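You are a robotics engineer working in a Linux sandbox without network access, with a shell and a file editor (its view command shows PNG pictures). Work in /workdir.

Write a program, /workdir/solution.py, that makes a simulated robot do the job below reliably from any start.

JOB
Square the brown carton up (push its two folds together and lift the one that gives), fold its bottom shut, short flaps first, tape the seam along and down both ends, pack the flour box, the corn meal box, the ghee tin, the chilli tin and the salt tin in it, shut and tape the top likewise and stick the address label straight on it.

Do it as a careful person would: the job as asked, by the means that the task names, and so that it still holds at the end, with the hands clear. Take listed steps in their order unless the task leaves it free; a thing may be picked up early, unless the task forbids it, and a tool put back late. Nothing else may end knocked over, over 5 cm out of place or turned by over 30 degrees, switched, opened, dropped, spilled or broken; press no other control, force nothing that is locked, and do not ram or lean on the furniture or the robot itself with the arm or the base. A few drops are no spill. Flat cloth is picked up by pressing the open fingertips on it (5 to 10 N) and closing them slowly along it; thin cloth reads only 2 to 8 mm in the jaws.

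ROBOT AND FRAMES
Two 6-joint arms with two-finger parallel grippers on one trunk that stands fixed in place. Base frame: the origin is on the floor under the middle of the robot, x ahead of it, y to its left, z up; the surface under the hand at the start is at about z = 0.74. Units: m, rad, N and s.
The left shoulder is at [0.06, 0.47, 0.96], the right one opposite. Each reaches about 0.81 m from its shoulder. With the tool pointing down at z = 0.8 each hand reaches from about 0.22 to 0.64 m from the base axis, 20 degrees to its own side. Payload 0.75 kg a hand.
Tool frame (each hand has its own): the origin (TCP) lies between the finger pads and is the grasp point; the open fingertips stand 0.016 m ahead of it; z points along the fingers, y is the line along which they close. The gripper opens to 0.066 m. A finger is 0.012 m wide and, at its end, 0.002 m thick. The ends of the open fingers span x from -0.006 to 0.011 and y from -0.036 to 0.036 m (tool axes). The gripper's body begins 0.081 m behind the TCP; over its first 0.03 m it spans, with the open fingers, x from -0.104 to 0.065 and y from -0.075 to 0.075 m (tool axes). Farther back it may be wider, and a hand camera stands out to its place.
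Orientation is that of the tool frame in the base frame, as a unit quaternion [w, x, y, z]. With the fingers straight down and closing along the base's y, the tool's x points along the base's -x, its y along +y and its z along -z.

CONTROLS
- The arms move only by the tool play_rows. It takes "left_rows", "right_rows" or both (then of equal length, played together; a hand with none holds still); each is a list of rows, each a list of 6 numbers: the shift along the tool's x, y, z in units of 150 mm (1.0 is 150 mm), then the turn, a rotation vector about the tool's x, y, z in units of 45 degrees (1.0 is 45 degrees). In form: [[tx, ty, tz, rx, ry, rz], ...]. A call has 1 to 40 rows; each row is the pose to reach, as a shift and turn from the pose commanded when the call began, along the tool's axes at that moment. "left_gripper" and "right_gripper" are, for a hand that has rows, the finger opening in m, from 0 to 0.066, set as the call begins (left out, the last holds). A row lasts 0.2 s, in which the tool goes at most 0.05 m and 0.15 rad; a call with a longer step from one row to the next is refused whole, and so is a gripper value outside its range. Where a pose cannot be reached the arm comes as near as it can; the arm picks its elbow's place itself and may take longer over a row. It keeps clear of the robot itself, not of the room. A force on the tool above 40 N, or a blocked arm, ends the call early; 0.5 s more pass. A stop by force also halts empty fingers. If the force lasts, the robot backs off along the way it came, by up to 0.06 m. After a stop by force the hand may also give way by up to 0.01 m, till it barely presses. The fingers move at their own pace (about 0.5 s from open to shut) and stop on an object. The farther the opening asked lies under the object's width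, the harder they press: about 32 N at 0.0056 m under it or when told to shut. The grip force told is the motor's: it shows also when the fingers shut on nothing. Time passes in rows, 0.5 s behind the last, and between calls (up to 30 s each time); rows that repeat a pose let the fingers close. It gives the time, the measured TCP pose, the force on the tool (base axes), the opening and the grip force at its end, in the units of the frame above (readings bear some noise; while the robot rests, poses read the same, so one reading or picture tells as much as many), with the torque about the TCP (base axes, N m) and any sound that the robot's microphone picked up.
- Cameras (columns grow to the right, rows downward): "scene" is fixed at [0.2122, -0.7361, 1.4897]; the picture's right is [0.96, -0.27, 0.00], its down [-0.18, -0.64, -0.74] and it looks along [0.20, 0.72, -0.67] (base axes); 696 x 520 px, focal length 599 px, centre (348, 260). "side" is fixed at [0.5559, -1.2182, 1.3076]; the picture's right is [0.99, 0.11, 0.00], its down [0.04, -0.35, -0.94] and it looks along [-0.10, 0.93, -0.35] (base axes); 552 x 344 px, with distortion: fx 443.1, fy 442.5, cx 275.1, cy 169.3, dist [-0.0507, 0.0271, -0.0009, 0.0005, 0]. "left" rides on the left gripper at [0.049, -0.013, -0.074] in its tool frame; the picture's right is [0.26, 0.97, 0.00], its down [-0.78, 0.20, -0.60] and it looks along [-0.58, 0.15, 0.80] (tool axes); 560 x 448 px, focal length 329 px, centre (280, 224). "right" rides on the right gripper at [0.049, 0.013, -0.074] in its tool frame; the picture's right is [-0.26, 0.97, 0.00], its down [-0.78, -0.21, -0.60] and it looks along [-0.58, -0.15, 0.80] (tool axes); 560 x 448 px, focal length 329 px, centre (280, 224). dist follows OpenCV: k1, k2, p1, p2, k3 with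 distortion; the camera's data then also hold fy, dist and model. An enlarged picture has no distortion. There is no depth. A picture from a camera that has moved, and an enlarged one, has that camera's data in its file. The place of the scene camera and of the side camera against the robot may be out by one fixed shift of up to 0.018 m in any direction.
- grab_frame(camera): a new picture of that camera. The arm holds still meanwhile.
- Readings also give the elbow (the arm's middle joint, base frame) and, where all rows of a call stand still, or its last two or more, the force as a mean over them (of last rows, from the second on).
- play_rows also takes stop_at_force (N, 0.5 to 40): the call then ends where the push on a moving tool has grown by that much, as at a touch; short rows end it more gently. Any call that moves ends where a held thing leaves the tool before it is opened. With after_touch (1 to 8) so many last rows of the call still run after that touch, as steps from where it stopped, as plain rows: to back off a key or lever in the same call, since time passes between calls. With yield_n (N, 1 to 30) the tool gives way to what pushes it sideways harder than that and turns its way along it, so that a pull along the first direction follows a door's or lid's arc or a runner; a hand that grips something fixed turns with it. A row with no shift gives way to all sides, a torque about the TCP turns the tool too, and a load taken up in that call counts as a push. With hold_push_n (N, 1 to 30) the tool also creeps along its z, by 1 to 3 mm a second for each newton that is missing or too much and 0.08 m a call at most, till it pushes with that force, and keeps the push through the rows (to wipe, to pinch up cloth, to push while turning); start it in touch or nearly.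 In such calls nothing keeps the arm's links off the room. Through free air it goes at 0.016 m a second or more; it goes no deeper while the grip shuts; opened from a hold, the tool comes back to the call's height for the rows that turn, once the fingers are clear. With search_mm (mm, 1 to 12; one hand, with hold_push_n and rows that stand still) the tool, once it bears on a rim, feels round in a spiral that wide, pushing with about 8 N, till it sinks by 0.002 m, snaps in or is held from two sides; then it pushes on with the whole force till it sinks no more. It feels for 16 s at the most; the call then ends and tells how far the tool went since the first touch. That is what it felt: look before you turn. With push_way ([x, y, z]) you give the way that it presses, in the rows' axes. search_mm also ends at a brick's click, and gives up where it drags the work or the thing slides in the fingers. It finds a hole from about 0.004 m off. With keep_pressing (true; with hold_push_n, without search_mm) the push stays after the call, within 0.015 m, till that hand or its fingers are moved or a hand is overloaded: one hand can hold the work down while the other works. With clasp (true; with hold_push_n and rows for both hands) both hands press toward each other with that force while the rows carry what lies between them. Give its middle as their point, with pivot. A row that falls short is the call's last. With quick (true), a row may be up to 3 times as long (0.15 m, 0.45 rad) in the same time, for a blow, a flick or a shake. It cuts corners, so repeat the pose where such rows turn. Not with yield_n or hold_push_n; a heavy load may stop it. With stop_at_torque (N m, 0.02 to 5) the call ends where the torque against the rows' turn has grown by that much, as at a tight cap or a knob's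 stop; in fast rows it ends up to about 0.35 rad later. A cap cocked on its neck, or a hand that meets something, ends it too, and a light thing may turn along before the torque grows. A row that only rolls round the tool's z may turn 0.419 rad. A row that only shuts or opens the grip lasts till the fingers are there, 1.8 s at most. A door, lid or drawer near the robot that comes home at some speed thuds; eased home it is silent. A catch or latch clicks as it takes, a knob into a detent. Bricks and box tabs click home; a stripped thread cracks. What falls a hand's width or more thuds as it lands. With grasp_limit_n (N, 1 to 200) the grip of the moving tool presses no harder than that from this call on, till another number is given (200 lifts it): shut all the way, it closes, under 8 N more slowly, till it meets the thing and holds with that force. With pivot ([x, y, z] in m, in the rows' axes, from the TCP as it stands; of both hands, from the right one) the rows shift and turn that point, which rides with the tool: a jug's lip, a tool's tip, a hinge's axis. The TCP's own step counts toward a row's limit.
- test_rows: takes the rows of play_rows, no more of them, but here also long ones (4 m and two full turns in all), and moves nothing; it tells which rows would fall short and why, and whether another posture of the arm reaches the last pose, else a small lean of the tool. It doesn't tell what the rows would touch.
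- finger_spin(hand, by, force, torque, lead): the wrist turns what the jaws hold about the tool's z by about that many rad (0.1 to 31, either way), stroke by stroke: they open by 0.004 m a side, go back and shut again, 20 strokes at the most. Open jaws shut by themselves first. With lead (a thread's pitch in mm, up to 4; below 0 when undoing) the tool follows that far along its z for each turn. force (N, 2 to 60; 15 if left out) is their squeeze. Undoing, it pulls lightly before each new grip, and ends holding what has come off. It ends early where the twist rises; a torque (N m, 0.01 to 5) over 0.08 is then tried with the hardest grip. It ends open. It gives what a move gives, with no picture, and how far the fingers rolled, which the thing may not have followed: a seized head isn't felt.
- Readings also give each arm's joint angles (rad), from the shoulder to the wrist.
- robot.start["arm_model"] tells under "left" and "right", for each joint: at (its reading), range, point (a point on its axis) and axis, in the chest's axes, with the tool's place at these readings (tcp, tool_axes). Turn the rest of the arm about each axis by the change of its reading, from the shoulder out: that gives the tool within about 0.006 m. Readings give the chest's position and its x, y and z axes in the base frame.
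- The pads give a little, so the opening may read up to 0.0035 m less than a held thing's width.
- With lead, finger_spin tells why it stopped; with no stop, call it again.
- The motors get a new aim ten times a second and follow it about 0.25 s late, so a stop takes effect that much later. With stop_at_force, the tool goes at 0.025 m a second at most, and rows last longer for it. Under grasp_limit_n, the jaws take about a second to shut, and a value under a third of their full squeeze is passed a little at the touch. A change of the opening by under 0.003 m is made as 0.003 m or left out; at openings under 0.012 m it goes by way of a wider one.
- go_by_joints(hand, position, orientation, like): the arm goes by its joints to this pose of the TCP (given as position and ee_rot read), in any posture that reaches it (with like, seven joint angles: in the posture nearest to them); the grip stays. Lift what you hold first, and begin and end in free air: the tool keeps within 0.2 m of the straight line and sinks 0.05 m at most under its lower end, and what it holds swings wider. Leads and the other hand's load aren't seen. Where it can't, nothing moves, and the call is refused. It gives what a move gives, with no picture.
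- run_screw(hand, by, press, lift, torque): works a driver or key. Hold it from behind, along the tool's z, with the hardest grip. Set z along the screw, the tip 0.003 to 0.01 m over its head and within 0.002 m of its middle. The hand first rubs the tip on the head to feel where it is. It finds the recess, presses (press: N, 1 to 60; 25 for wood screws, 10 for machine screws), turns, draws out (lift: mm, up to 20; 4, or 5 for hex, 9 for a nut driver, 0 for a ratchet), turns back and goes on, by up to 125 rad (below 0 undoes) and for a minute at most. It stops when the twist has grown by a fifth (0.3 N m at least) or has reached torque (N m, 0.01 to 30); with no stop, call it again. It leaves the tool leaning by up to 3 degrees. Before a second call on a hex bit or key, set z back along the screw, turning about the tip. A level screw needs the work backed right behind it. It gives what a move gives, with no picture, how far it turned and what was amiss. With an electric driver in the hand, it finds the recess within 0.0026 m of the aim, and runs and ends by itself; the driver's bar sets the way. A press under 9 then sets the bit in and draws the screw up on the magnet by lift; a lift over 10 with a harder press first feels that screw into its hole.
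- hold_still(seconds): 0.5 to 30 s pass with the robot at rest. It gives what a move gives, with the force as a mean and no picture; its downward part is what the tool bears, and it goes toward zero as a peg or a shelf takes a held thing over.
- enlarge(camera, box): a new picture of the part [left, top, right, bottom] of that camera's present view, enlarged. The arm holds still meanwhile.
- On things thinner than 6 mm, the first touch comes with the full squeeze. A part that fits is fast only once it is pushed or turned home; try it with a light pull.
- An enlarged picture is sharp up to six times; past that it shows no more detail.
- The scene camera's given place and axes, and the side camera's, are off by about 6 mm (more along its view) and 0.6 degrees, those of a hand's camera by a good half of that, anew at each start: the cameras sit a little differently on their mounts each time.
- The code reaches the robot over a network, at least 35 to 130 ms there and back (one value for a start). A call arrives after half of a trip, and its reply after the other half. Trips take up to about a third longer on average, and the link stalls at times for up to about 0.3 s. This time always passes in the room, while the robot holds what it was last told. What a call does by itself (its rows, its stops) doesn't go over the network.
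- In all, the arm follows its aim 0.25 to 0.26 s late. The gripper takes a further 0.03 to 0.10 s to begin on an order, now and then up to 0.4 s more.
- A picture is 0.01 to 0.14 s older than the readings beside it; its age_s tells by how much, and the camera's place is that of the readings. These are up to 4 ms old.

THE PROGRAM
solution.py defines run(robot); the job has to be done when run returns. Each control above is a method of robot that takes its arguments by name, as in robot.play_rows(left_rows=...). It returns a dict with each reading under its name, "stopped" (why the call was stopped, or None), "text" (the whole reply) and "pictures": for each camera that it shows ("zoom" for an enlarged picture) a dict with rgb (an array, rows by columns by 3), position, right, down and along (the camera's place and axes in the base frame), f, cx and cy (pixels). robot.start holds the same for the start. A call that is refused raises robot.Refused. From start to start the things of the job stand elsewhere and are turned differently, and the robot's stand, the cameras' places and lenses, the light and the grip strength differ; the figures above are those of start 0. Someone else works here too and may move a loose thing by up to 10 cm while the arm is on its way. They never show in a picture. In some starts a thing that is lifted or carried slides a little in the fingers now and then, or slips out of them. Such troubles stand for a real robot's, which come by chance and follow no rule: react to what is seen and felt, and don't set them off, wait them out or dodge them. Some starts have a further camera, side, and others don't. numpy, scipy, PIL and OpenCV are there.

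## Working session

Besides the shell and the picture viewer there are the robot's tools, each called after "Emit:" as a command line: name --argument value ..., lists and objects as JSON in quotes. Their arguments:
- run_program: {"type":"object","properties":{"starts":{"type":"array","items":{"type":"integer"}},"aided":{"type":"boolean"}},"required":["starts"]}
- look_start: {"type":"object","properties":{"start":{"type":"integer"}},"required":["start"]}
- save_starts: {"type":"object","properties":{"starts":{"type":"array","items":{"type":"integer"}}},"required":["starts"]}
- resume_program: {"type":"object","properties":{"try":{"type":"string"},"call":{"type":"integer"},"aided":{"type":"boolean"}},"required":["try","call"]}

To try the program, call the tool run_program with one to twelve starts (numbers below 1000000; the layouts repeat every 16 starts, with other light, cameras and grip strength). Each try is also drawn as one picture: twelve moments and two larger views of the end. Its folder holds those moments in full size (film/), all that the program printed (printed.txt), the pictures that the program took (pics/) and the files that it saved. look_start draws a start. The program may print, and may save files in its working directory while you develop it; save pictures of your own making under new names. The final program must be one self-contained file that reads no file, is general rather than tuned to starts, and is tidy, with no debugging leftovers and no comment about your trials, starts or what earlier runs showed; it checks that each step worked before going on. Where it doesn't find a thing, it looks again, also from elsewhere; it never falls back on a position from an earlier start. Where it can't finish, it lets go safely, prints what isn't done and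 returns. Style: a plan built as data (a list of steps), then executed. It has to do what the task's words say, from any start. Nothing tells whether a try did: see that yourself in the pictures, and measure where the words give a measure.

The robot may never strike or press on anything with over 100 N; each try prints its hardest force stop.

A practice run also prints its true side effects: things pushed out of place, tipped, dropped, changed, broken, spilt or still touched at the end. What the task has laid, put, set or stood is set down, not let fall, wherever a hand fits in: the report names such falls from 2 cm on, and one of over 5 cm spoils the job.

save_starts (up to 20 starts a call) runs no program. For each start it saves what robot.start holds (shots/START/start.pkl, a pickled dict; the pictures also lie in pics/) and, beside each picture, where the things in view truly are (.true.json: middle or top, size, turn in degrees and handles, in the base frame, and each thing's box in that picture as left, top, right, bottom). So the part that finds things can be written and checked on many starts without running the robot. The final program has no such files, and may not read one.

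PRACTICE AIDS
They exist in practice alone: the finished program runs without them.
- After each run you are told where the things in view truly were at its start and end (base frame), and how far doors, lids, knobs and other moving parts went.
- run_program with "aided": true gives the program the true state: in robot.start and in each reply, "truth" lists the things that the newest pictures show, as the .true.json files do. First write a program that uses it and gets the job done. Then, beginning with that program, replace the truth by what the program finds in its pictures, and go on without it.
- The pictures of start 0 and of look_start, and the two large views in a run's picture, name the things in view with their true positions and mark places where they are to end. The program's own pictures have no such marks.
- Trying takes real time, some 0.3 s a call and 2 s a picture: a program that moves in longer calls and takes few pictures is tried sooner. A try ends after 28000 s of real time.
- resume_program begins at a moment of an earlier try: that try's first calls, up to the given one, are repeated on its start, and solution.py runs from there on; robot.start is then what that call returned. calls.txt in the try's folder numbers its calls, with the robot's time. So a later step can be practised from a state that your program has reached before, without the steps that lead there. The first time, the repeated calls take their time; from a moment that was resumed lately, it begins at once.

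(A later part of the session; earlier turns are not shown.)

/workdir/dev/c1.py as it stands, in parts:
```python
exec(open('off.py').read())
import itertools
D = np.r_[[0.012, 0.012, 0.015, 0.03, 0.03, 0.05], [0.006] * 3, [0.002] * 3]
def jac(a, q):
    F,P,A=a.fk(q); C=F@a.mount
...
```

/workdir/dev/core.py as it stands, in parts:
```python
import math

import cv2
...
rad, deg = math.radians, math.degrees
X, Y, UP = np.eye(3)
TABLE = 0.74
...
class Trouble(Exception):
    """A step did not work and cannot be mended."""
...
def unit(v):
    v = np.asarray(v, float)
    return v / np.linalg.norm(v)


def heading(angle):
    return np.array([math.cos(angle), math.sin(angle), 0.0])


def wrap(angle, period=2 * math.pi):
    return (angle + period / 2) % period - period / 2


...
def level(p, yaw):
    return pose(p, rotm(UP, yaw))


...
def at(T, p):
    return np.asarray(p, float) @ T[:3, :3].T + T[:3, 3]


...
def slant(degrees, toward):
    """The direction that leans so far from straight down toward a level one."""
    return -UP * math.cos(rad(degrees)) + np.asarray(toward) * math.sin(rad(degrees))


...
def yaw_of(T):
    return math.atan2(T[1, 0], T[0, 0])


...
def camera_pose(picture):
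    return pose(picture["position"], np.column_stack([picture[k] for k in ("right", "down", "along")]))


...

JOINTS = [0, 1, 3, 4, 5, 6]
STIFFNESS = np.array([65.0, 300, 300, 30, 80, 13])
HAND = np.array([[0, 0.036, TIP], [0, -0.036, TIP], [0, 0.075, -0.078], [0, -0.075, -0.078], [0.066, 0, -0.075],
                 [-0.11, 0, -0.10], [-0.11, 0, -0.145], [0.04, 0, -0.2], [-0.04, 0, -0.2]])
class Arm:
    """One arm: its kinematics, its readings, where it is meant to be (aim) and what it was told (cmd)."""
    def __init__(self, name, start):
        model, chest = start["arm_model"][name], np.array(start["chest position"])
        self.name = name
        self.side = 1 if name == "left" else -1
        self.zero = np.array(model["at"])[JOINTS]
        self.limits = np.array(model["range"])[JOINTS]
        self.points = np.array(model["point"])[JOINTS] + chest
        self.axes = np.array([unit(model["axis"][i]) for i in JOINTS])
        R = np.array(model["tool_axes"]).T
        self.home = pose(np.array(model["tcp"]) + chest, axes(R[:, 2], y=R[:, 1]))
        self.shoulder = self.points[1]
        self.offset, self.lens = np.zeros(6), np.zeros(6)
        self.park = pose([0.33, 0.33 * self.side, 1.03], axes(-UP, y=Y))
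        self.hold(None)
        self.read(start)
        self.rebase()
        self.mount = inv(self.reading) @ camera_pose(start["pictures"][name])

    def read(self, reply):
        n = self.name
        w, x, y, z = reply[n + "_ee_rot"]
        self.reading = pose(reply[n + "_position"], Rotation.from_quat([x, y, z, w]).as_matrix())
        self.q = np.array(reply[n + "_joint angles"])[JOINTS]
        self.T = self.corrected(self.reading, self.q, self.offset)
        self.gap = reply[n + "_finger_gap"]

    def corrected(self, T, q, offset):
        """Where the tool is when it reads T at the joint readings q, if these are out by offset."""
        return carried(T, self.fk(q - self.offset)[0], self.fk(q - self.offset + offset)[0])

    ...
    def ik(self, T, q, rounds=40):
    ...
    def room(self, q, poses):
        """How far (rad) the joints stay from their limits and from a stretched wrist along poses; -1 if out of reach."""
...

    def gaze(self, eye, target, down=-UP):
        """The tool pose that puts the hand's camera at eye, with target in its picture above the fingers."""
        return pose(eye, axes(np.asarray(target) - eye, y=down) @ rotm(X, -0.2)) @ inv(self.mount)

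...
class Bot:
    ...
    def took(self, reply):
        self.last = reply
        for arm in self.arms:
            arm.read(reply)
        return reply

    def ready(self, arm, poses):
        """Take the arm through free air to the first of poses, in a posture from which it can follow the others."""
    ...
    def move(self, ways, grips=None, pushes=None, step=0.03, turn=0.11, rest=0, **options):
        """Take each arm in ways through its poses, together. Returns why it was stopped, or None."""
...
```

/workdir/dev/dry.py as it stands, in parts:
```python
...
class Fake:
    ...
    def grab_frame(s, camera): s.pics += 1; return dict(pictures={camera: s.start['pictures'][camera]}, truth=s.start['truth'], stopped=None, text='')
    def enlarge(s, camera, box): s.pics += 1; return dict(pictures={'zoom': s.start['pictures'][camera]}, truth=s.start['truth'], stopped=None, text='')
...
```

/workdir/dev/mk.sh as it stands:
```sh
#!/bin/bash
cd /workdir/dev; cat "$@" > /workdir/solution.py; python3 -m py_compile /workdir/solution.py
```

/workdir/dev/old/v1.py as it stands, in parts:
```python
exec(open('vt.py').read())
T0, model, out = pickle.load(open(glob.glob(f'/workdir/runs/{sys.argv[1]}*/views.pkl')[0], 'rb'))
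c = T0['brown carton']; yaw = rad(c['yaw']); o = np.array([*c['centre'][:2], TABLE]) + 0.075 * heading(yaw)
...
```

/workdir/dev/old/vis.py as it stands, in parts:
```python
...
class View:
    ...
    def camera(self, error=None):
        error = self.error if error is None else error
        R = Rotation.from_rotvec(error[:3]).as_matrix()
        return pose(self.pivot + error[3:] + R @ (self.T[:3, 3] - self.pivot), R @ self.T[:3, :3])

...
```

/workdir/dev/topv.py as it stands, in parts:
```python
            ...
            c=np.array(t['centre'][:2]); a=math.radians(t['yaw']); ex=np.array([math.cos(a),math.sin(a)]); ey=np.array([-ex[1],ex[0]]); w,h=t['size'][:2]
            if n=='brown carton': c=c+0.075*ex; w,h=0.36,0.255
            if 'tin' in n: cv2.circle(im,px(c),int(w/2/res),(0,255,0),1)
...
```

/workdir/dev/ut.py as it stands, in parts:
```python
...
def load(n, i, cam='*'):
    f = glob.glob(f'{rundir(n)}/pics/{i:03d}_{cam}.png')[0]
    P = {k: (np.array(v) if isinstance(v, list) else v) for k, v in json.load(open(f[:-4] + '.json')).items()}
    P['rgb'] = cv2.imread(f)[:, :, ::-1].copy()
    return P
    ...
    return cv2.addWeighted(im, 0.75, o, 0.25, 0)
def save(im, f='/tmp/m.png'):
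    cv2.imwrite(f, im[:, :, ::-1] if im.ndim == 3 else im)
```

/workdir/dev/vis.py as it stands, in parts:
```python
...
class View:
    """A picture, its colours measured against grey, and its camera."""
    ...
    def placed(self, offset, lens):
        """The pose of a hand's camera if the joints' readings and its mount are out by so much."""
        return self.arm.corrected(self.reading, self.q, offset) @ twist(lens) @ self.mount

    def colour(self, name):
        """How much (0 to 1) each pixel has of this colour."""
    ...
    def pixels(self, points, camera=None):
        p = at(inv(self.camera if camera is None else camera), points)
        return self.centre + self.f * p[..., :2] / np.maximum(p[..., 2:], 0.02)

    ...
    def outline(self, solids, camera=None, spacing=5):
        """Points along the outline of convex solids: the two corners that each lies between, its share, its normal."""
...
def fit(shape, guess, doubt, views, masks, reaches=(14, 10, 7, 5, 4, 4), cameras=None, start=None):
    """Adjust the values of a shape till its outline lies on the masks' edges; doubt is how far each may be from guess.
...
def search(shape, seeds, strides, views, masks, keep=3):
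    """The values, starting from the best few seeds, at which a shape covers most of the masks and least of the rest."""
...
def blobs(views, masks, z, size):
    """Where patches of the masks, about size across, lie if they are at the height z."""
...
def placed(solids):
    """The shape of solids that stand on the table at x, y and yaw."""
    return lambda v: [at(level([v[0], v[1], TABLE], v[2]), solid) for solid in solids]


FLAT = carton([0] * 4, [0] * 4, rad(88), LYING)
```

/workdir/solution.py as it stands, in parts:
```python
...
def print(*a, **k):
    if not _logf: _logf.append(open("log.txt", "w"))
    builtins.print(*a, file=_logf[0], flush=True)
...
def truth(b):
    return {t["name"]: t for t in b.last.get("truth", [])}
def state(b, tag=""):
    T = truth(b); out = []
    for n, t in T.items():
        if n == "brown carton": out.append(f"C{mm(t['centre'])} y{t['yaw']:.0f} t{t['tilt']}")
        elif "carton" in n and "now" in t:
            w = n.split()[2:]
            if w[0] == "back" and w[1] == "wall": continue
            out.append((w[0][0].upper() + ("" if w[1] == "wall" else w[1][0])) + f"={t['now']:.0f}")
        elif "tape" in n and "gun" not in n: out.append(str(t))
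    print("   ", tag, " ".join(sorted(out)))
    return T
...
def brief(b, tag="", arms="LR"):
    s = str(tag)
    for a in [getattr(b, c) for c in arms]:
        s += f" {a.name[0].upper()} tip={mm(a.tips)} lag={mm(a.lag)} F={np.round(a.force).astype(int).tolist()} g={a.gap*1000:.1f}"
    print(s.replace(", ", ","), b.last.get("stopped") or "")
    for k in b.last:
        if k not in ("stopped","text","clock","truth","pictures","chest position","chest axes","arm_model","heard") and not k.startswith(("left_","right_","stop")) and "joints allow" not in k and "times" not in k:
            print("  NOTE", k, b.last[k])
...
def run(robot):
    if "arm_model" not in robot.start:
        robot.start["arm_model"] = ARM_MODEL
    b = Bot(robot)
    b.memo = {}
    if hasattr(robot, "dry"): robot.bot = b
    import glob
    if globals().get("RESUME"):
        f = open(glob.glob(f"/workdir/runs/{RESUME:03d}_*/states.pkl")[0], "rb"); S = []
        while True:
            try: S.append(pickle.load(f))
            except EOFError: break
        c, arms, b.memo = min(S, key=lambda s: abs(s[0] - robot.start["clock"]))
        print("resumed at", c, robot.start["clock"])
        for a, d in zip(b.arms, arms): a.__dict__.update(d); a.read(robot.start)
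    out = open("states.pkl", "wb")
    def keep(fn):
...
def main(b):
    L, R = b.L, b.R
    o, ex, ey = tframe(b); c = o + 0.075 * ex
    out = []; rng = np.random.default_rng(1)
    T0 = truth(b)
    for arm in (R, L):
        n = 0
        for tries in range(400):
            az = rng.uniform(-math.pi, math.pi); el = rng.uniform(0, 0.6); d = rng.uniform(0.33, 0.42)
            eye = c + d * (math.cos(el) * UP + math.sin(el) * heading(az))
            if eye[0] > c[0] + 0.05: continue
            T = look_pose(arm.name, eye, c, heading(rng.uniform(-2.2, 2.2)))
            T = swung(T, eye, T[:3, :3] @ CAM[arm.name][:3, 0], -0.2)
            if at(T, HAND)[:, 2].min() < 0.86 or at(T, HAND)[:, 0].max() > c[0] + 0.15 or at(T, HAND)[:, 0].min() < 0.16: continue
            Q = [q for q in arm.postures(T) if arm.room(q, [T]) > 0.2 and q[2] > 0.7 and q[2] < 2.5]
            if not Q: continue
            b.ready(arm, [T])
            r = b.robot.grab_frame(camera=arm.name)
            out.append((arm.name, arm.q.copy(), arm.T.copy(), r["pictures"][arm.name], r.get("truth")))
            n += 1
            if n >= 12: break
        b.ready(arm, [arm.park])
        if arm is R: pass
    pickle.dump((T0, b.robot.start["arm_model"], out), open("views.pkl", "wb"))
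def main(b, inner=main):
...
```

```bash
cd /workdir/dev && cat > j0.py <<'E'


# ---------------------------------------------------------------- looking

ARM_DOUBT = [0.012, 0.012, 0.015, 0.03, 0.03, 0.05] + [0.006] * 3 + [0.002] * 3


class Job(Bot):
    """The robot, and what it has found out about the things on the table."""

    def __init__(self, robot):
        super().__init__(robot)
        self.box, self.spots, self.sites, self.edge = None, {}, {}, None

    def view(self, arm):
        return View(self.robot.grab_frame(camera=arm.name)["pictures"][arm.name], arm)

    def look(self, arm, target, lean=15, distance=0.36, swing=0):
        """A picture of target from the side of the arm's shoulder, or as near to that as the arm reaches."""
        target = np.array([*target[:2], TABLE + 0.02])
        out = heading(math.atan2(*(target - arm.shoulder)[1::-1]) + rad(swing))
        for more in (0, 10, -10, 20, -20, 30):
            eye = target - distance * slant(lean + more, out)
            T = arm.gaze(eye, target, -out)
            if 0.25 < arm.span(T) < REACH and at(T, HAND)[:, 0].min() > 0.08:
                break
        self.ready(arm, [T])
        return self.view(arm)

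    def park(self, *arms):
        for arm in arms or self.arms:
            self.ready(arm, [arm.park])


def cardboard(views):
    return [view.colour("brown") * (1 - view.colour("orange")) for view in views]


def spot_flat_carton(job):
    """Roughly where the flat carton lies."""
    views = []
    for target in ([0.42, 0.06], [0.42, 0.25], [0.42, -0.15]):
        for arm in job.arms:
            views.append(job.look(arm, target, 25, 0.42))
            job.park(arm)
        masks = cardboard(views)
        seeds = [[*p, a] for p in blobs(views, masks, TABLE, 0.3) for a in np.radians(range(0, 180, 15))]
        for guess in search(placed([FLAT.reshape(-1, 3)]), seeds, [0.02, 0.02, 0.1], views, masks):
            share = fit(placed(FLAT), guess, [0.03, 0.03, 0.1], views, masks, (40, 30, 20))[1]
            log("spot", guess, share)  #D
            return guess
    raise Trouble("the carton was not found")


def varied_looks(arm, target, count=7):
    """Poses that show target and differ in their joint angles as much as can be."""
    found = []
    for x, y, z, roll in itertools.product((0.24, 0.33, 0.42), (-0.06, 0.06, 0.18, 0.3), (1.08, 1.15), range(-120, 121, 40)):
        T = arm.gaze(np.array([x, target[1] + arm.side * y, z]), target, -heading(rad(roll)))
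        hand = at(T, HAND)
        if hand[:, 2].min() > 0.93 and 0.15 < hand[:, 0].min() and hand[:, 0].max() < target[0] + 0.1 and arm.span(T) < REACH:
            q, miss = arm.ik(T, [0.8, 0.3, 1.3, 0, 1.3, 0.5], 20)
            if miss < 3e-4 and q[4] > 0 and arm.room(q, [T]) > 0.3:
                found.append((q, T))
    chosen = found[:1]
    while len(chosen) < min(count, len(found)):
        chosen.append(max(found, key=lambda f: min(np.linalg.norm((f[0] - q) * [2, 2, 2, 1, 1.5, 0.6]) for q, _ in chosen)))
    return [T for _, T in sorted(chosen, key=lambda f: f[0][5])]


def calibrate(job):
    """Find the flat carton, and from many views of it by how much the joints' readings and the cameras are out."""
    job.park()
    job.move({}, grips={job.L: 0.066, job.R: 0.066})
    for _ in range(3):
        guess, views = spot_flat_carton(job), []
        for arm in job.arms:
            for T in varied_looks(arm, np.array([*guess[:2], TABLE])):
                job.ready(arm, [T])
                views.append(job.view(arm))
            job.park(arm)
        errors = lambda x, arm: np.split(x[3:15] if arm is job.L else x[15:], 2)
        x, share, n = fit(placed(FLAT), np.r_[guess, np.zeros(24)], [0.05, 0.05, 0.2] + 2 * ARM_DOUBT, views, cardboard(views),
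                          (60, 45, 32, 24, 16, 12, 8, 6, 4, 4, 4), lambda x: [view.placed(*errors(x, view.arm)) for view in views])
        log("calibrated", x[:3], round(share, 2), n, mm(x[3:15]), mm(x[15:]))  #D
        if share > 0.6:
            for arm in job.arms:
                arm.calibrate(*errors(x, arm))
            job.box = level([*x[:2], TABLE], x[2])
            check_flat(job)  #D
            return
    raise Trouble("the carton could not be measured")


def survey(job):
    for arm, target in ((job.L, [0.33, 0.28]), (job.L, [0.33, 0.52]), (job.L, [0.58, 0.52]), (job.L, [0.58, 0.28]),
                        (job.R, [0.3, -0.2]), (job.R, [0.48, -0.2]), (job.R, [0.53, -0.4])):
        job.look(arm, target, 20, 0.38)
    job.park()
    job.robot.grab_frame(camera="scene")
E
cat > plan.py <<'E'

PLAN = [("calibrate", calibrate), ("survey", survey)]
E
cat > dbg.py <<'E'

# ---------------------------------------------------------------- development aids
import builtins, traceback, pickle, json, time, glob
np.set_printoptions(precision=3, suppress=True, linewidth=200)
_logf, TRUTH, COUNT, JOB = [], {}, [0], []
def log(*a, **k):
    if not _logf: _logf.append(open("log.txt", "w"))
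    builtins.print(*a, file=_logf[0], flush=True, **k)
def mm(v):
    return str(np.round(np.asarray(v) * 1000).astype(int).tolist()).replace(", ", ",")
def true(name):
    return TRUTH.get(name, (0, None))[1]
def fresh():
    return {n: t for n, (c, t) in TRUTH.items() if c == COUNT[0]}
def state(tag=""):
    out = []
    for n, t in fresh().items():
        if n == "brown carton": out.append(f"C{mm(t['centre'])} y{t['yaw']:.0f} t{t['tilt']}")
        elif "carton" in n and "now" in t:
            w = n.split()[2:]
            if w[0] in ("back", "right") and w[1] == "wall": continue
            out.append((w[0][0].upper() + ("" if w[1] == "wall" else w[1][0])) + f"={t['now']:.0f}")
    log("   ", tag, " ".join(sorted(out)))
def brief(tag="", arms="LR", st=True):
    job = JOB[0]
    s = str(tag)
    for a in [getattr(job, c) for c in arms]:
        s += f" {a.name[0].upper()} lag={mm(a.lag)} g={a.gap*1000:.1f}"
    state(s) if st else log("   ", s)
def check_flat(job):
    c = true("brown carton")
    if c: log("   flat off by", mm(job.box[:2, 3] - (np.array(c["centre"]) + 0.075 * heading(rad(c["yaw"])))[:2]), round(deg(wrap(yaw_of(job.box) - rad(c["yaw"]))), 1))
def true_box():
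    cs, ys = [], []
    for n, t in fresh().items():
        if "carton" in n and "flap" in n and abs(t["axis"][2]) < 0.3:
            p, a = np.array(t["pivot"]), unit(t["axis"]); short = "left" in n or "right" in n
            inward = np.cross(a, UP if p[2] > (0.79 if JOB[0].upright else 0.866) else -UP)
            cs.append(p + (0.105 if short else 0.075) * inward)
            if not short: ys.append(math.atan2(a[1], a[0]))
    if "brown carton" in fresh(): ys = [rad(true("brown carton")["yaw"])]
    return level([*np.mean(cs, 0)[:2], TABLE], ys[0]) if cs and ys else None
FIXED = {}
def snap(cam, p=None, r=0.2):
    robot = JOB[0].robot
    if p is None: return robot.grab_frame(camera=cam)
    if cam not in FIXED: FIXED[cam] = robot.start.get("pictures", {}).get(cam) or robot.grab_frame(camera=cam)["pictures"][cam]
    P = FIXED[cam]; d = np.asarray(p) - P["position"]; z = d @ P["along"]
    u = P["cx"] + P["f"] * (d @ P["right"]) / z, P["cy"] + P["f"] * (d @ P["down"]) / z; k = P["f"] * r / z
    H, W = P["rgb"].shape[:2]
    robot.enlarge(camera=cam, box=[int(v) for v in (max(0, u[0] - k * W / H), max(0, u[1] - k), min(W, u[0] + k * W / H), min(H, u[1] + k))])
def both(p, r=0.2):
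    snap("scene", p, r); snap("side", p, r)
class Proxy:
    def __init__(s, robot):
        s.r, s.start, s.Refused = robot, robot.start, robot.Refused; s.note(robot.start)
    def note(s, r):
        for t in r.get("truth") or []: TRUTH[t["name"]] = (COUNT[0], t)
        if r.get("heard"): log("      heard", r["heard"], r.get("clock"))
        if r.get("stopped"): log("      STOPPED", r["stopped"][:110], r.get("clock"))
        for k in r:
            if k not in ("stopped", "text", "clock", "truth", "pictures", "chest position", "chest axes", "arm_model", "heard") and not k.startswith(("left_", "right_", "stop")) and "joints allow" not in k and "times" not in k:
                log("      NOTE", k, str(r[k])[:150])
    def __getattr__(s, name):
        def call(**k):
            r = getattr(s.r, name)(**k); COUNT[0] += 1; s.note(r); return r
        return call
def run(robot):
    first, stop = globals().get("FIRST", 0), globals().get("STOP", 99)
    proxy = Proxy(robot)
    if globals().get("RESUME"):
        f = open(glob.glob(f"/workdir/runs/{RESUME}*/states.pkl")[0], "rb"); S = []
        while True:
            try: S.append(pickle.load(f))
            except EOFError: break
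        first, clock, COUNT[0], arms, d, old = min(S, key=lambda s: abs(s[1] - robot.start["clock"]))
        log("resumed at step", first, clock, robot.start["clock"])
        for n, v in old.items(): TRUTH.setdefault(n, v)
        job = Job.__new__(Job); job.__dict__.update(d); job.robot = proxy
        job.L, job.R = job.arms = tuple(Arm.__new__(Arm) for _ in arms)
        for a, v in zip(job.arms, arms): a.__dict__.update(v)
        job.took(robot.start)
    else:
        job = Job(proxy)
    JOB.append(job)
    if hasattr(robot, "dry"): robot.bot = job; globals().get("dry_hook", lambda j: 0)(job)
    out, shots = open("states.pkl", "wb"), open("views.pkl", "wb")
    pickle.dump([a.__dict__ for a in job.arms], shots); nview = [0]
    plain = Job.view
    def view(s, arm):
        v = plain(s, arm)
        pickle.dump(dict(n=nview[0], step=now[0], arm=arm.name, rgb=cv2.imencode(".png", v.rgb)[1].tobytes(), f=v.f, centre=v.centre, reading=v.reading, q=v.q, mount=v.mount, gap=arm.gap,
                         offset=arm.offset, lens=arm.lens, truth={n: t for n, (c, t) in TRUTH.items()}, fresh=list(fresh())), shots); shots.flush()
        v.n = nview[0]; nview[0] += 1
        return v
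    Job.view = view; now = [0]
    try:
        for i, (name, action, *args) in enumerate(PLAN):
            if i < first: continue
            pickle.dump((i, job.last["clock"], COUNT[0], [a.__dict__ for a in job.arms], {k: v for k, v in job.__dict__.items() if k not in ("robot", "L", "R", "arms", "last")}, TRUTH), out); out.flush()
            log(f"== {i} {name} (call {COUNT[0]}, {job.last['clock']:.0f} s, view {nview[0]})"); now[0] = i
            if i > stop: break
            action(job, *args)
        if "after" in globals(): after(job)
    except Exception:
        log(traceback.format_exc()[-900:]); builtins.print("EXC", traceback.format_exc()[-200:])
E
python3 - <<'E'
s=open('core.py').read()
s=s.replace('import math\n','import itertools\nimport math\n')
s=s.replace('''JOINTS = [0''','''REACH = 0.585
JOINTS = [0''')
s=s.replace('''    def gaze(self''','''    def span(self, T):
        """How far the wrist is from the shoulder with the tool at T."""
        return np.linalg.norm(at(T, [0, 0, -0.2]) - self.shoulder)

    def gaze(self''')
open('core.py','w').write(s)
E
cat lg; ./mk.sh core.py vis.py j0.py plan.py dbg.py && python3 dry.py 3 && cat /tmp/dry/log.txt
```

```text
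#!/bin/bash
d=$(ls -d /workdir/runs/* | tail -${2:-1} | head -1); cut -c1-${1:-220} $d/log.txt
start 3: 33 calls, 24 pictures, 108 s
== 0 calibrate (call 0, 0 s, view 0)
spot [0.373 0.147 1.719] 0.3333333333333333
calibrated [0.382 0.148 1.696] 0.95 1433 [-24,7,-1,1,-1,-51,-14,3,1,1,2,0] [13,17,-3,0,1,-19,6,1,0,1,0,-3]
   flat off by [0,16] 177.2
== 1 survey (call 40, 79 s, view 16)
```

Emit:
run_program --starts '[1,12,14,15]' --aided true

```text
start 1: the program ran to its end; ended at 104 s after 56 calls; force stops 0; side effects: none; picture: runs/088_start1/film.png
truly, at the start (base frame, m): flour box middle [0.62, 0.308, 0.761], turned -93.0 degrees; brown carton inside top [0.332, 0.086, 0.818], turned -91.0 degrees; corn meal box middle [0.731, 0.37, 0.761], turned 6.0 degrees; ghee tin middle [0.624, 0.458, 0.761], turned 84.0 degrees; chilli tin middle [0.559, 0.208, 0.758], turned 151.0 degrees; salt tin middle [0.461, 0.404, 0.758], turned -81.0 degrees; address label middle [0.534, -0.435, 0.815], turned -112.0 degrees; brown carton back bottom flap middle [0.286, -0.064, 0.751], turned to 0.0 degrees (shut 90.0, open 0.0); brown carton right bottom flap middle [0.289, -0.094, 0.744], turned to -0.0 degrees (shut 90.0, open 0.0); brown carton back wall middle [0.375, -0.065, 0.751], turned to 178.0 degrees (shut 90.0, open 0.0); brown carton right wall middle [0.374, -0.095, 0.744], turned to 2.0 degrees (shut 90.0, open 0.0); brown carton front bottom flap middle [0.287, 0.086, 0.742], turned to 0.0 degrees (shut 90.0, open 0.0); brown carton left bottom flap middle [0.292, 0.116, 0.748], turned to 0.0 degrees (shut 90.0, open 0.0); brown carton back top flap middle [0.463, -0.066, 0.751], turned to 0.0 degrees (shut 90.0, open 0.0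); brown carton right top flap middle [0.459, -0.096, 0.744], turned to -0.0 degrees (shut 90.0, open 0.0); brown carton left wall middle [0.377, 0.115, 0.748], turned to 2.0 degrees (shut 90.0, open 0.0)
truly, at the end (base frame, m): brown carton middle [0.376, 0.085, 0.742], turned -91.0 degrees; flour box middle [0.62, 0.308, 0.761], turned -93.0 degrees; brown carton inside top [0.332, 0.086, 0.818], turned -91.0 degrees; corn meal box middle [0.731, 0.37, 0.761], turned 6.0 degrees; ghee tin middle [0.624, 0.458, 0.761], turned 84.0 degrees; chilli tin middle [0.559, 0.208, 0.758], turned 151.0 degrees; salt tin middle [0.461, 0.404, 0.758], turned -81.0 degrees; address label middle [0.534, -0.435, 0.815], turned -112.0 degrees; red tape gun middle [0.478, -0.258, 0.769], turned 2.0 degrees; brown carton left wall middle [0.377, 0.115, 0.748], turned to 2.0 degrees (shut 90.0, open 0.0); brown carton left bottom flap middle [0.292, 0.116, 0.748], turned to 0.0 degrees (shut 90.0, open 0.0); label feeder middle [0.558, -0.445, 0.777], turned -112.0 degrees; brown carton right wall middle [0.374, -0.095, 0.744], turned to 2.0 degrees (shut 90.0, open 0.0); brown carton right bottom flap middle [0.289, -0.094, 0.744], turned to -0.0 degrees (shut 90.0, open 0.0); brown carton left top flap middle [0.461, 0.114, 0.748], turned to 0.0 degrees (shut 90.0, open 0.0); brown carton front bottom flap middle [0.287, 0.086, 0.742], turned to 0.0 degrees (shut 90.0, open 0.0)
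truly, parts that move: brown carton back bottom flap turns from 90 (shut) to 0 (open) degrees: 0 at the start, 0 to 0 on the way, 0 at the end; brown carton right bottom flap turns from 90 (shut) to 0 (open) degrees: -0 at the start, -0 to -0 on the way, -0 at the end; brown carton back wall turns from 90 (shut) to 0 (open) degrees: 178 at the start, 178 to 178 on the way, 178 at the end; brown carton right wall turns from 90 (shut) to 0 (open) degrees: 2 at the start, 2 to 2 on the way, 2 at the end; brown carton front bottom flap turns from 90 (shut) to 0 (open) degrees: 0 at the start, 0 to 0 on the way, 0 at the end; brown carton left bottom flap turns from 90 (shut) to 0 (open) degrees: 0 at the start, 0 to 0 on the way, 0 at the end; brown carton back top flap turns from 90 (shut) to 0 (open) degrees: 0 at the start, 0 to 0 on the way, 0 at the end; brown carton right top flap turns from 90 (shut) to 0 (open) degrees: -0 at the start, -0 to -0 on the way, -0 at the end

start 12: the program ran to its end; ended at 107 s after 56 calls; force stops 0; side effects: none; picture: runs/088_start12/film.png
truly, at the start (base frame, m): brown carton middle [0.478, 0.088, 0.742], turned -170.0 degrees; flour box middle [0.501, 0.315, 0.761], turned -61.0 degrees; brown carton inside top [0.47, 0.132, 0.818], turned -170.0 degrees; corn meal box middle [0.394, 0.485, 0.761], turned 35.0 degrees; ghee tin middle [0.35, 0.37, 0.761], turned 138.0 degrees; chilli tin middle [0.609, 0.354, 0.758], turned -66.0 degrees; salt tin middle [0.268, 0.235, 0.758], turned 142.0 degrees; address label middle [0.428, -0.421, 0.815], turned -100.0 degrees; label feeder middle [0.454, -0.425, 0.777], turned -100.0 degrees; brown carton front bottom flap middle [0.462, 0.175,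 0.742], turned to 0.0 degrees (shut 90.0, open 0.0); brown carton left bottom flap middle [0.492, 0.177, 0.748], turned to 0.0 degrees (shut 90.0, open 0.0); brown carton back bottom flap middle [0.314, 0.149, 0.751], turned to 0.0 degrees (shut 90.0, open 0.0); brown carton left wall middle [0.508, 0.093, 0.748], turned to 2.0 degrees (shut 90.0, open 0.0); red tape gun middle [0.515, -0.269, 0.769], turned -1.0 degrees; brown carton back wall middle [0.33, 0.061, 0.751], turned to 178.0 degrees (shut 90.0, open 0.0)
truly, at the end (base frame, m): brown carton middle [0.478, 0.088, 0.742], turned -170.0 degrees; flour box middle [0.501, 0.315, 0.761], turned -61.0 degrees; brown carton inside top [0.47, 0.132, 0.818], turned -170.0 degrees; corn meal box middle [0.394, 0.485, 0.761], turned 35.0 degrees; ghee tin middle [0.35, 0.37, 0.761], turned 138.0 degrees; chilli tin middle [0.609, 0.354, 0.758], turned -66.0 degrees; salt tin middle [0.268, 0.235, 0.758], turned 142.0 degrees; address label middle [0.428, -0.421, 0.815], turned -100.0 degrees; label feeder middle [0.454, -0.425, 0.777], turned -100.0 degrees; brown carton back bottom flap middle [0.314, 0.149, 0.751], turned to 0.0 degrees (shut 90.0, open 0.0); red tape gun middle [0.515, -0.269, 0.769], turned -1.0 degrees; brown carton front bottom flap middle [0.462, 0.175, 0.742], turned to 0.0 degrees (shut 90.0, open 0.0); brown carton left bottom flap middle [0.492, 0.177, 0.748], turned to 0.0 degrees (shut 90.0, open 0.0); brown carton back wall middle [0.33, 0.061, 0.751], turned to 178.0 degrees (shut 90.0, open 0.0); brown carton back top flap middle [0.346, -0.026, 0.751], turned to 0.0 degrees (shut 90.0, open 0.0); brown carton left wall middle [0.508, 0.093, 0.748], turned to 2.0 degrees (shut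 90.0, open 0.0)
truly, parts that move: brown carton front bottom flap turns from 90 (shut) to 0 (open) degrees: 0 at the start, 0 to 0 on the way, 0 at the end; brown carton left bottom flap turns from 90 (shut) to 0 (open) degrees: 0 at the start, 0 to 0 on the way, 0 at the end; brown carton back bottom flap turns from 90 (shut) to 0 (open) degrees: 0 at the start, 0 to 0 on the way, 0 at the end; brown carton left wall turns from 90 (shut) to 0 (open) degrees: 2 at the start, 2 to 2 on the way, 2 at the end; brown carton back wall turns from 90 (shut) to 0 (open) degrees: 178 at the start, 178 to 178 on the way, 178 at the end; brown carton back top flap turns from 90 (shut) to 0 (open) degrees: 0 at the start, 0 to 0 on the way, 0 at the end; brown carton right top flap turns from 90 (shut) to 0 (open) degrees: -0 at the start, -0 to -0 on the way, -0 at the end; brown carton front top flap turns from 90 (shut) to 0 (open) degrees: 0 at the start, 0 to 0 on the way, 0 at the end

start 14: the program ran to its end; ended at 112 s after 56 calls; force stops 0; side effects: none; picture: runs/088_start14/film.png
truly, at the start (base frame, m): brown carton middle [0.52, 0.205, 0.742], turned -90.0 degrees; flour box middle [0.652, 0.369, 0.761], turned -37.0 degrees; brown carton inside top [0.475, 0.205, 0.818], turned -90.0 degrees; corn meal box middle [0.653, 0.546, 0.761], turned 9.0 degrees; ghee tin middle [0.374, 0.515, 0.761], turned 85.0 degrees; chilli tin middle [0.564, 0.565, 0.758], turned 38.0 degrees; salt tin middle [0.346, 0.404, 0.758], turned 89.0 degrees; address label middle [0.625, -0.31, 0.815], turned -90.0 degrees; brown carton back bottom flap middle [0.431, 0.055, 0.751], turned to 0.0 degrees (shut 90.0, open 0.0); brown carton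 right bottom flap middle [0.435, 0.025, 0.744], turned to -0.0 degrees (shut 90.0, open 0.0); brown carton back wall middle [0.52, 0.055, 0.751], turned to 178.0 degrees (shut 90.0, open 0.0); brown carton front bottom flap middle [0.431, 0.205, 0.742], turned to 0.0 degrees (shut 90.0, open 0.0); brown carton right wall middle [0.52, 0.025, 0.744], turned to 2.0 degrees (shut 90.0, open 0.0); brown carton left bottom flap middle [0.435, 0.235, 0.748], turned to 0.0 degrees (shut 90.0, open 0.0); red tape gun middle [0.534, -0.151, 0.769], turned 10.0 degrees; brown carton left wall middle [0.52, 0.235, 0.748], turned to 2.0 degrees (shut 90.0, open 0.0)
truly, at the end (base frame, m): brown carton middle [0.52, 0.205, 0.742], turned -90.0 degrees; flour box middle [0.652, 0.369, 0.761], turned -37.0 degrees; brown carton inside top [0.475, 0.205, 0.818], turned -90.0 degrees; corn meal box middle [0.653, 0.546, 0.761], turned 9.0 degrees; ghee tin middle [0.374, 0.515, 0.761], turned 85.0 degrees; chilli tin middle [0.564, 0.565, 0.758], turned 38.0 degrees; salt tin middle [0.346, 0.404, 0.758], turned 89.0 degrees; address label middle [0.625, -0.31, 0.815], turned -90.0 degrees; brown carton left bottom flap middle [0.435, 0.235, 0.748], turned to 0.0 degrees (shut 90.0, open 0.0); brown carton front bottom flap middle [0.431, 0.205, 0.742], turned to 0.0 degrees (shut 90.0, open 0.0); brown carton left wall middle [0.52, 0.235, 0.748], turned to 2.0 degrees (shut 90.0, open 0.0); red tape gun middle [0.534, -0.151, 0.769], turned 10.0 degrees; label feeder middle [0.651, -0.31, 0.777], turned -90.0 degrees; brown carton left top flap middle [0.605, 0.235, 0.748], turned to 0.0 degrees (shut 90.0, open 0.0); brown carton back bottom flap middle [0.431, 0.055, 0.751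], turned to 0.0 degrees (shut 90.0, open 0.0); brown carton front top flap middle [0.609, 0.205, 0.742], turned to 0.0 degrees (shut 90.0, open 0.0)
truly, parts that move: brown carton back bottom flap turns from 90 (shut) to 0 (open) degrees: 0 at the start, 0 to 0 on the way, 0 at the end; brown carton right bottom flap turns from 90 (shut) to 0 (open) degrees: -0 at the start, -0 to -0 on the way, -0 at the end; brown carton back wall turns from 90 (shut) to 0 (open) degrees: 178 at the start, 178 to 178 on the way, 178 at the end; brown carton front bottom flap turns from 90 (shut) to 0 (open) degrees: 0 at the start, 0 to 0 on the way, 0 at the end; brown carton right wall turns from 90 (shut) to 0 (open) degrees: 2 at the start, 2 to 2 on the way, 2 at the end; brown carton left bottom flap turns from 90 (shut) to 0 (open) degrees: 0 at the start, 0 to 0 on the way, 0 at the end; brown carton left wall turns from 90 (shut) to 0 (open) degrees: 2 at the start, 2 to 2 on the way, 2 at the end; brown carton left top flap turns from 90 (shut) to 0 (open) degrees: 0 at the start, 0 to 0 on the way, 0 at the end

start 15: the program ran to its end; ended at 106 s after 56 calls; force stops 0; side effects: none; picture: runs/088_start15/film.png
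truly, at the start (base frame, m): brown carton middle [0.384, 0.122, 0.742], turned -64.0 degrees; flour box middle [0.608, 0.331, 0.761], turned -108.0 degrees; brown carton inside top [0.344, 0.102, 0.818], turned -64.0 degrees; corn meal box middle [0.592, 0.47, 0.761], turned -7.0 degrees; ghee tin middle [0.478, 0.466, 0.761], turned 96.0 degrees; chilli tin middle [0.363, 0.296, 0.758], turned -109.0 degrees; salt tin middle [0.333, 0.382, 0.758], turned 98.0 degrees; address label middle [0.491, -0.431, 0.815], turned -87.0 degrees; brown carton back bottom flap middle [0.37, -0.052, 0.751], turned to 0.0 degrees (shut 90.0, open 0.0); brown carton right bottom flap middle [0.387, -0.077, 0.744], turned to -0.0 degrees (shut 90.0, open 0.0); brown carton front bottom flap middle [0.304, 0.082, 0.742], turned to 0.0 degrees (shut 90.0, open 0.0); brown carton left bottom flap middle [0.294, 0.111, 0.748], turned to 0.0 degrees (shut 90.0, open 0.0); brown carton back wall middle [0.45, -0.013, 0.751], turned to 178.0 degrees (shut 90.0, open 0.0); brown carton right wall middle [0.464, -0.04, 0.744], turned to 2.0 degrees (shut 90.0, open 0.0); brown carton left wall middle [0.37, 0.149, 0.748], turned to 2.0 degrees (shut 90.0, open 0.0); brown carton left top flap middle [0.446, 0.186, 0.748], turned to 0.0 degrees (shut 90.0, open 0.0)
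truly, at the end (base frame, m): brown carton middle [0.384, 0.122, 0.742], turned -64.0 degrees; flour box middle [0.608, 0.331, 0.761], turned -108.0 degrees; brown carton inside top [0.344, 0.102, 0.818], turned -64.0 degrees; corn meal box middle [0.592, 0.47, 0.761], turned -7.0 degrees; ghee tin middle [0.478, 0.466, 0.761], turned 96.0 degrees; chilli tin middle [0.363, 0.296, 0.758], turned -109.0 degrees; salt tin middle [0.333, 0.382, 0.758], turned 98.0 degrees; address label middle [0.491, -0.431, 0.815], turned -87.0 degrees; red tape gun middle [0.463, -0.239, 0.769], turned 16.0 degrees; label feeder middle [0.517, -0.43, 0.777], turned -87.0 degrees; brown carton left wall middle [0.37, 0.149, 0.748], turned to 2.0 degrees (shut 90.0, open 0.0); brown carton left top flap middle [0.446, 0.186, 0.748], turned to 0.0 degrees (shut 90.0, open 0.0); brown carton left bottom flap middle [0.294, 0.111, 0.748], turned to 0.0 degrees (shut 90.0, open 0.0); brown carton front top flap middle [0.463, 0.161, 0.742], turned to 0.0 degrees (shut 90.0, open 0.0); brown carton right bottom flap middle [0.387, -0.077, 0.744], turned to -0.0 degrees (shut 90.0, open 0.0); brown carton front bottom flap middle [0.304, 0.082, 0.742], turned to 0.0 degrees (shut 90.0, open 0.0)
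truly, parts that move: brown carton back bottom flap turns from 90 (shut) to 0 (open) degrees: 0 at the start, 0 to 0 on the way, 0 at the end; brown carton right bottom flap turns from 90 (shut) to 0 (open) degrees: -0 at the start, -0 to -0 on the way, -0 at the end; brown carton front bottom flap turns from 90 (shut) to 0 (open) degrees: 0 at the start, 0 to 0 on the way, 0 at the end; brown carton left bottom flap turns from 90 (shut) to 0 (open) degrees: 0 at the start, 0 to 0 on the way, 0 at the end; brown carton back wall turns from 90 (shut) to 0 (open) degrees: 178 at the start, 178 to 178 on the way, 178 at the end; brown carton right wall turns from 90 (shut) to 0 (open) degrees: 2 at the start, 2 to 2 on the way, 2 at the end; brown carton left wall turns from 90 (shut) to 0 (open) degrees: 2 at the start, 2 to 2 on the way, 2 at the end; brown carton left top flap turns from 90 (shut) to 0 (open) degrees: 0 at the start, 0 to 0 on the way, 0 at the end
```

```bash
cd /workdir/dev && for d in ../runs/088*; do cat $d/log.txt; done; cat > vt.py <<'E'
import pickle, glob, json, sys, time
for f in ('core', 'vis'): exec(open(f'/workdir/dev/{f}.py').read())
def use(*fs):
    for f in fs: exec(open(f'/workdir/dev/{f}.py').read(), globals())
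np.set_printoptions(precision=3, suppress=True, linewidth=200)
def mm(v): return str(np.round(np.asarray(v) * 1000).astype(int).tolist()).replace(', ', ',')
def log(*a, **k): pass
def runs(p): return sorted(glob.glob(f'/workdir/runs/{p}*'), key=lambda d: (d.split('_')[0], int(d.split('start')[1])))
def views(d, pick=lambda r: True):
    if '/' not in d: d = runs(d)[0]
    f = open(d + '/views.pkl', 'rb'); arms = {}
    for v in pickle.load(f):
        a = Arm.__new__(Arm); a.__dict__.update(v); arms[a.name] = a
    out = []
    while True:
        try: r = pickle.load(f)
        except EOFError: break
        if not pick(r): continue
        a = arms[r['arm']]; a.reading, a.q, a.offset, a.lens, a.gap = r['reading'], r['q'], r['offset'], r['lens'], r['gap']
        a.T = a.corrected(a.reading, a.q, a.offset)
        C = r['reading'] @ r['mount']
        v = View(dict(rgb=cv2.imdecode(np.frombuffer(r['rgb'], np.uint8), 1), f=r['f'], cx=r['centre'][0], cy=r['centre'][1], position=C[:3, 3], right=C[:3, 0], down=C[:3, 1], along=C[:3, 2]), a)
        v.n, v.step, v.truth, v.fresh, v.T = r['n'], r['step'], r['truth'], r['fresh'], a.T; out.append(v)
    return out
def draw(view, solids, col=(0, 255, 0), im=None, k=1):
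    im = cv2.resize(view.rgb, None, fx=k, fy=k, interpolation=cv2.INTER_CUBIC) if im is None else im
    u = view.pixels(np.concatenate(solids)); i, j, t, n = view.outline(solids, None, 3)
    for p in u[i] * (1 - t) + u[j] * t: cv2.circle(im, tuple(np.round(((p + 0.5) * k - 0.5) * 4).astype(int).tolist()), 2, col, -1, cv2.LINE_AA, 2)
    return im
def crop(view, im, p, r, size=200, k=1):
    u = (view.pixels(np.asarray(p)) + 0.5) * k - 0.5; s = size / (2 * k * r * view.f / np.linalg.norm(p - view.camera[:3, 3]))
    return cv2.warpAffine(im, np.array([[s, 0, size / 2 - s * u[0]], [0, s, size / 2 - s * u[1]]]), (size, size), flags=cv2.INTER_CUBIC)
def sheet(ims, cols, s=1.0, f='/tmp/m.png'):
    ims = [cv2.resize(i if i.dtype == np.uint8 else (np.clip(i, 0, 1) * 255).astype(np.uint8), None, fx=s, fy=s, interpolation=cv2.INTER_AREA) for i in ims]
    H, W = max(i.shape[0] for i in ims), max(i.shape[1] for i in ims)
    M = np.zeros((H * ((len(ims) + cols - 1) // cols), W * min(cols, len(ims)), 3), np.uint8)
    for k, im in enumerate(ims): M[k // cols * H:k // cols * H + im.shape[0], k % cols * W:k % cols * W + im.shape[1]] = im if im.ndim == 3 else im[..., None]
    cv2.imwrite(f, M[:, :, ::-1])
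E
python3 - <<'E'
exec(open('/workdir/dev/vt.py').read())
sheet([v.rgb for d in runs('088') for v in views(d, lambda r: r['step']==1)], 7, 0.5)
E
```

```text
== 0 calibrate (call 0, 0 s, view 0)
      NOTE taken 
      NOTE taken 
spot [0.373 0.007 1.608] 0.23678646934460887
      NOTE taken 
      NOTE taken 
      NOTE taken 
      NOTE taken 
      NOTE taken 
      NOTE taken 
      NOTE taken 
      NOTE taken 
      NOTE taken 
      NOTE taken 
      NOTE taken 
      NOTE taken 
      NOTE taken 
      NOTE taken 
calibrated [0.367 0.014 1.518] 0.78 2202 [15,14,-1,-67,48,-50,-13,0,1,5,0,-4] [19,-5,2,-20,15,84,-14,1,1,-4,1,4]
   flat off by [-8,4] 178.0
== 1 survey (call 39, 74 s, view 16)
      NOTE taken 
      NOTE taken 
      NOTE taken 
      NOTE taken 
      NOTE taken 
      NOTE taken 
      NOTE taken 
      NOTE taken 
== 0 calibrate (call 0, 0 s, view 0)
      NOTE taken 
      NOTE taken 
spot [0.407 0.079 0.237] 0.16756756756756758
      NOTE taken 
      NOTE taken 
      NOTE taken 
      NOTE taken 
      NOTE taken 
      NOTE taken 
      NOTE taken 
      NOTE taken 
      NOTE taken 
      NOTE taken 
      NOTE taken 
      NOTE taken 
      NOTE taken 
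      NOTE taken 
calibrated [0.411 0.074 0.168] 0.76 1982 [-9,-1,-7,18,-16,8,-13,0,0,-2,-1,0] [-8,-5,2,-5,-16,19,7,-2,0,-4,-4,0]
   flat off by [6,-1] 179.6
== 1 survey (call 39, 78 s, view 16)
      NOTE taken 
      NOTE taken 
      NOTE taken 
      NOTE taken 
      NOTE taken 
      NOTE taken 
      NOTE taken 
      NOTE taken 
== 0 calibrate (call 0, 0 s, view 0)
      NOTE taken 
      NOTE taken 
spot [0.531 0.146 1.534] 0.4255952380952381
      NOTE taken 
      NOTE taken 
      NOTE taken 
      NOTE taken 
      NOTE taken 
      NOTE taken 
      NOTE taken 
      NOTE taken 
      NOTE taken 
      NOTE taken 
      NOTE taken 
      NOTE taken 
      NOTE taken 
      NOTE taken 
calibrated [0.521 0.127 1.534] 0.83 2233 [-8,4,-4,49,-19,-27,-19,2,0,-4,1,2] [-2,-1,1,-41,39,67,-14,4,1,-1,4,-1]
   flat off by [1,-3] 177.9
== 1 survey (call 39, 81 s, view 16)
      NOTE taken 
      NOTE taken 
      NOTE taken 
      NOTE taken 
      NOTE taken 
      NOTE taken 
      NOTE taken 
      NOTE taken 
== 0 calibrate (call 0, 0 s, view 0)
      NOTE taken 
      NOTE taken 
spot [0.408 0.067 2.019] 0.5146341463414634
      NOTE taken 
      NOTE taken 
      NOTE taken 
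      NOTE taken 
      NOTE taken 
      NOTE taken 
      NOTE taken 
      NOTE taken 
      NOTE taken 
      NOTE taken 
      NOTE taken 
      NOTE taken 
      NOTE taken 
      NOTE taken 
calibrated [0.415 0.053 2.022] 0.72 1936 [19,14,-4,-33,-22,17,-7,-5,0,3,1,-1] [10,8,-10,-36,25,26,-15,4,0,0,4,0]
   flat off by [-2,-2] 179.9
== 1 survey (call 39, 77 s, view 16)
      NOTE taken 
      NOTE taken 
      NOTE taken 
      NOTE taken 
      NOTE taken 
      NOTE taken 
      NOTE taken 
      NOTE taken 
```

View /tmp/m.png

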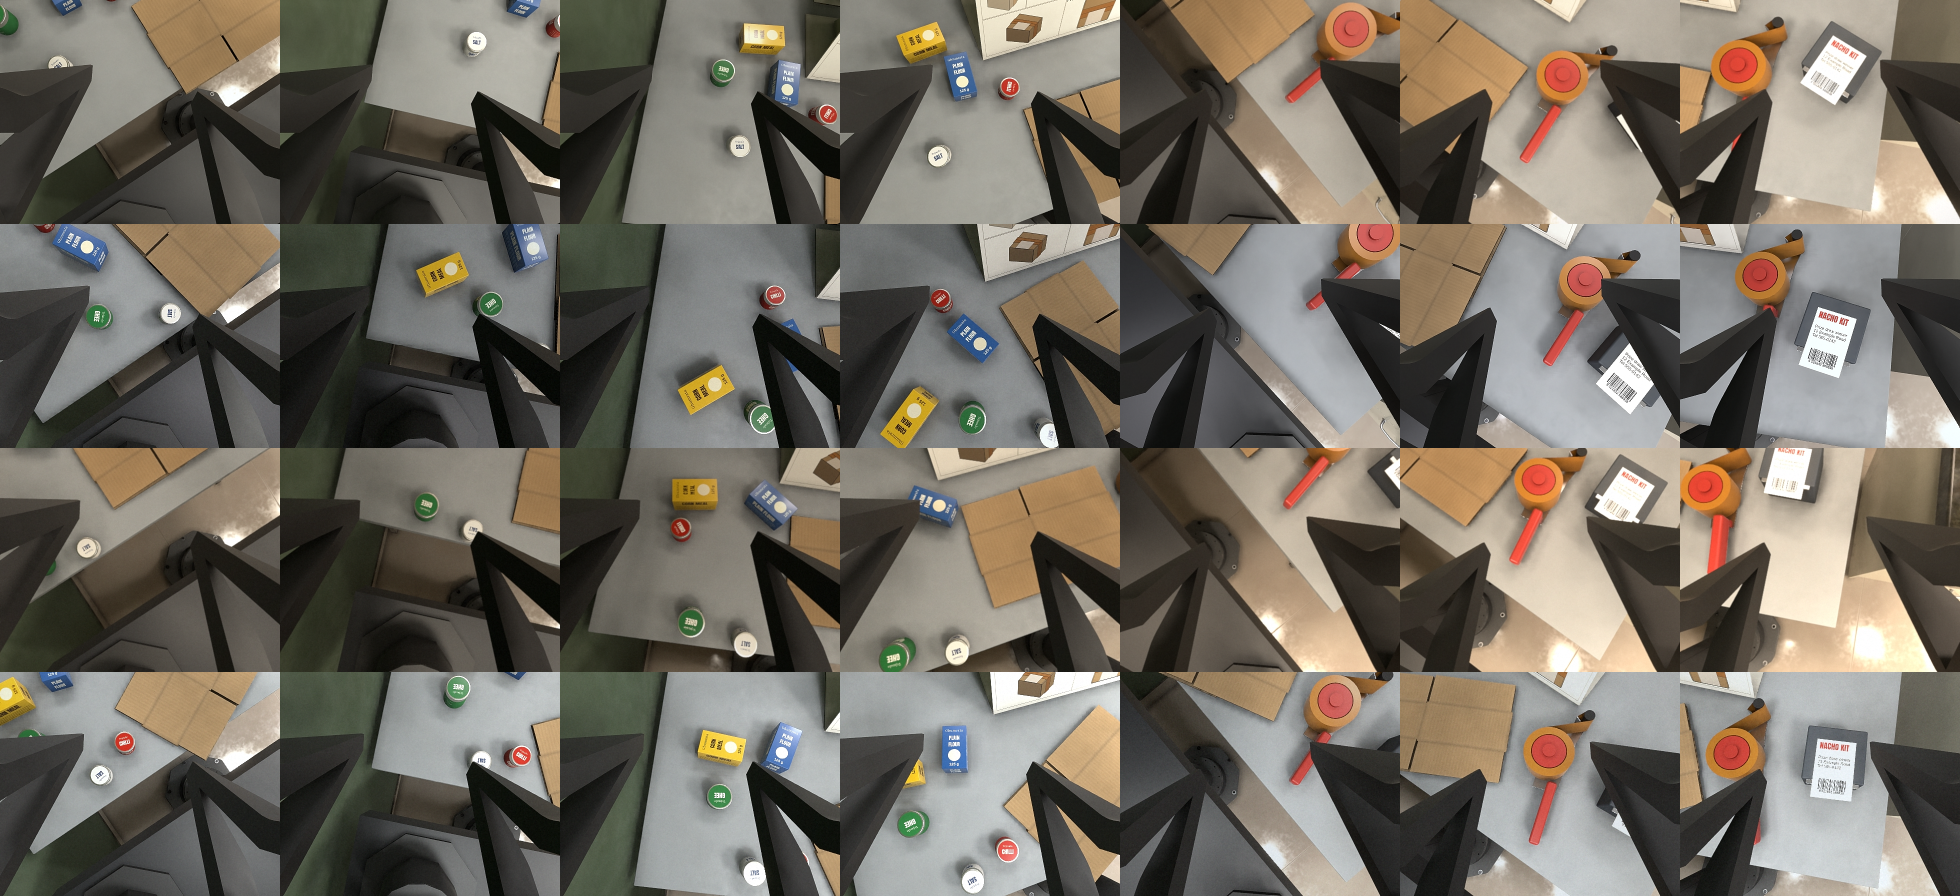

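```bash
cd /workdir/dev && sed -i 's/"arm_model", "heard")/"arm_model", "heard", "taken")/' dbg.py && cat > v1.py <<'E'
exec(open('/workdir/dev/vt.py').read()); use('j0')
d=runs('088')[int(sys.argv[1])]
V=views(d, lambda r: r['step']==0 and r['n']>=2); M=cardboard(V)
c=views(d, lambda r: r['n']==22)[0].truth['brown carton']; yaw=rad(c['yaw']); g=np.r_[np.array(c['centre'][:2])+0.075*heading(yaw)[:2], yaw]
errors = lambda x, arm: np.split(x[3:15] if arm.side>0 else x[15:], 2)
cams=lambda x: [view.placed(*errors(x, view.arm)) for view in V]
for flip in (math.pi,0):
    x, share, n = fit(placed(FLAT), np.r_[g+[0,0,flip], np.zeros(24)], [0.05, 0.05, 0.2] + 2 * ARM_DOUBT, V, M, (60, 45, 32, 24, 16, 12, 8, 6, 4, 4, 4), cams)
    print(mm(x[:3]-g-[0,0,flip]), share, n, mm(x[3:15]), mm(x[15:]))
for v,C in zip(V,cams(x)): v.camera=C
sheet([draw(v,placed(FLAT)(x)) for v in V],5,0.7)
E
for i in 3 2 1 0; do python3 v1.py $i; done
```

```text
[-2,-2,-3] 0.7243445692883895 1934 [19,14,-3,-33,-22,17,-7,-5,0,3,1,-1] [10,8,-10,-36,25,26,-15,4,0,0,4,0]
[1,-3,8] 0.9653483992467043 2563 [19,-1,1,-31,-22,35,1,-2,-1,2,1,-1] [7,7,-9,-40,24,-11,-5,1,0,2,2,2]
[1,-3,-36] 0.8260223048327138 2222 [-8,4,-4,49,-19,-26,-19,1,0,-3,1,2] [-2,-1,1,-41,39,67,-14,4,1,-1,4,-1]
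[1,-6,-15] 0.9592760180995475 2544 [-5,-2,-2,50,-22,9,-4,2,0,-5,2,1] [-3,3,-1,-43,40,28,-4,-1,0,3,2,-3]
[6,-1,-6] 0.7619230769230769 1981 [-9,-1,-7,17,-16,8,-13,0,0,-2,-1,0] [-8,-5,2,-5,-16,19,7,-2,0,-4,-4,0]
[5,-2,10] 0.9380934295480441 2470 [-4,-3,-5,19,-19,44,-2,-2,-1,-2,-2,0] [-7,3,-1,-4,-14,36,2,-3,1,-3,-3,-4]
[-8,4,-35] 0.7824698367636622 2205 [15,14,-1,-67,48,-50,-13,0,1,5,0,-4] [19,-5,2,-20,15,84,-14,1,1,-4,1,4]
[-7,3,4] 0.9333818711321441 2564 [13,-1,9,-62,45,0,0,2,0,3,-1,-2] [17,9,-10,-24,20,30,1,-3,0,-1,-1,2]
```

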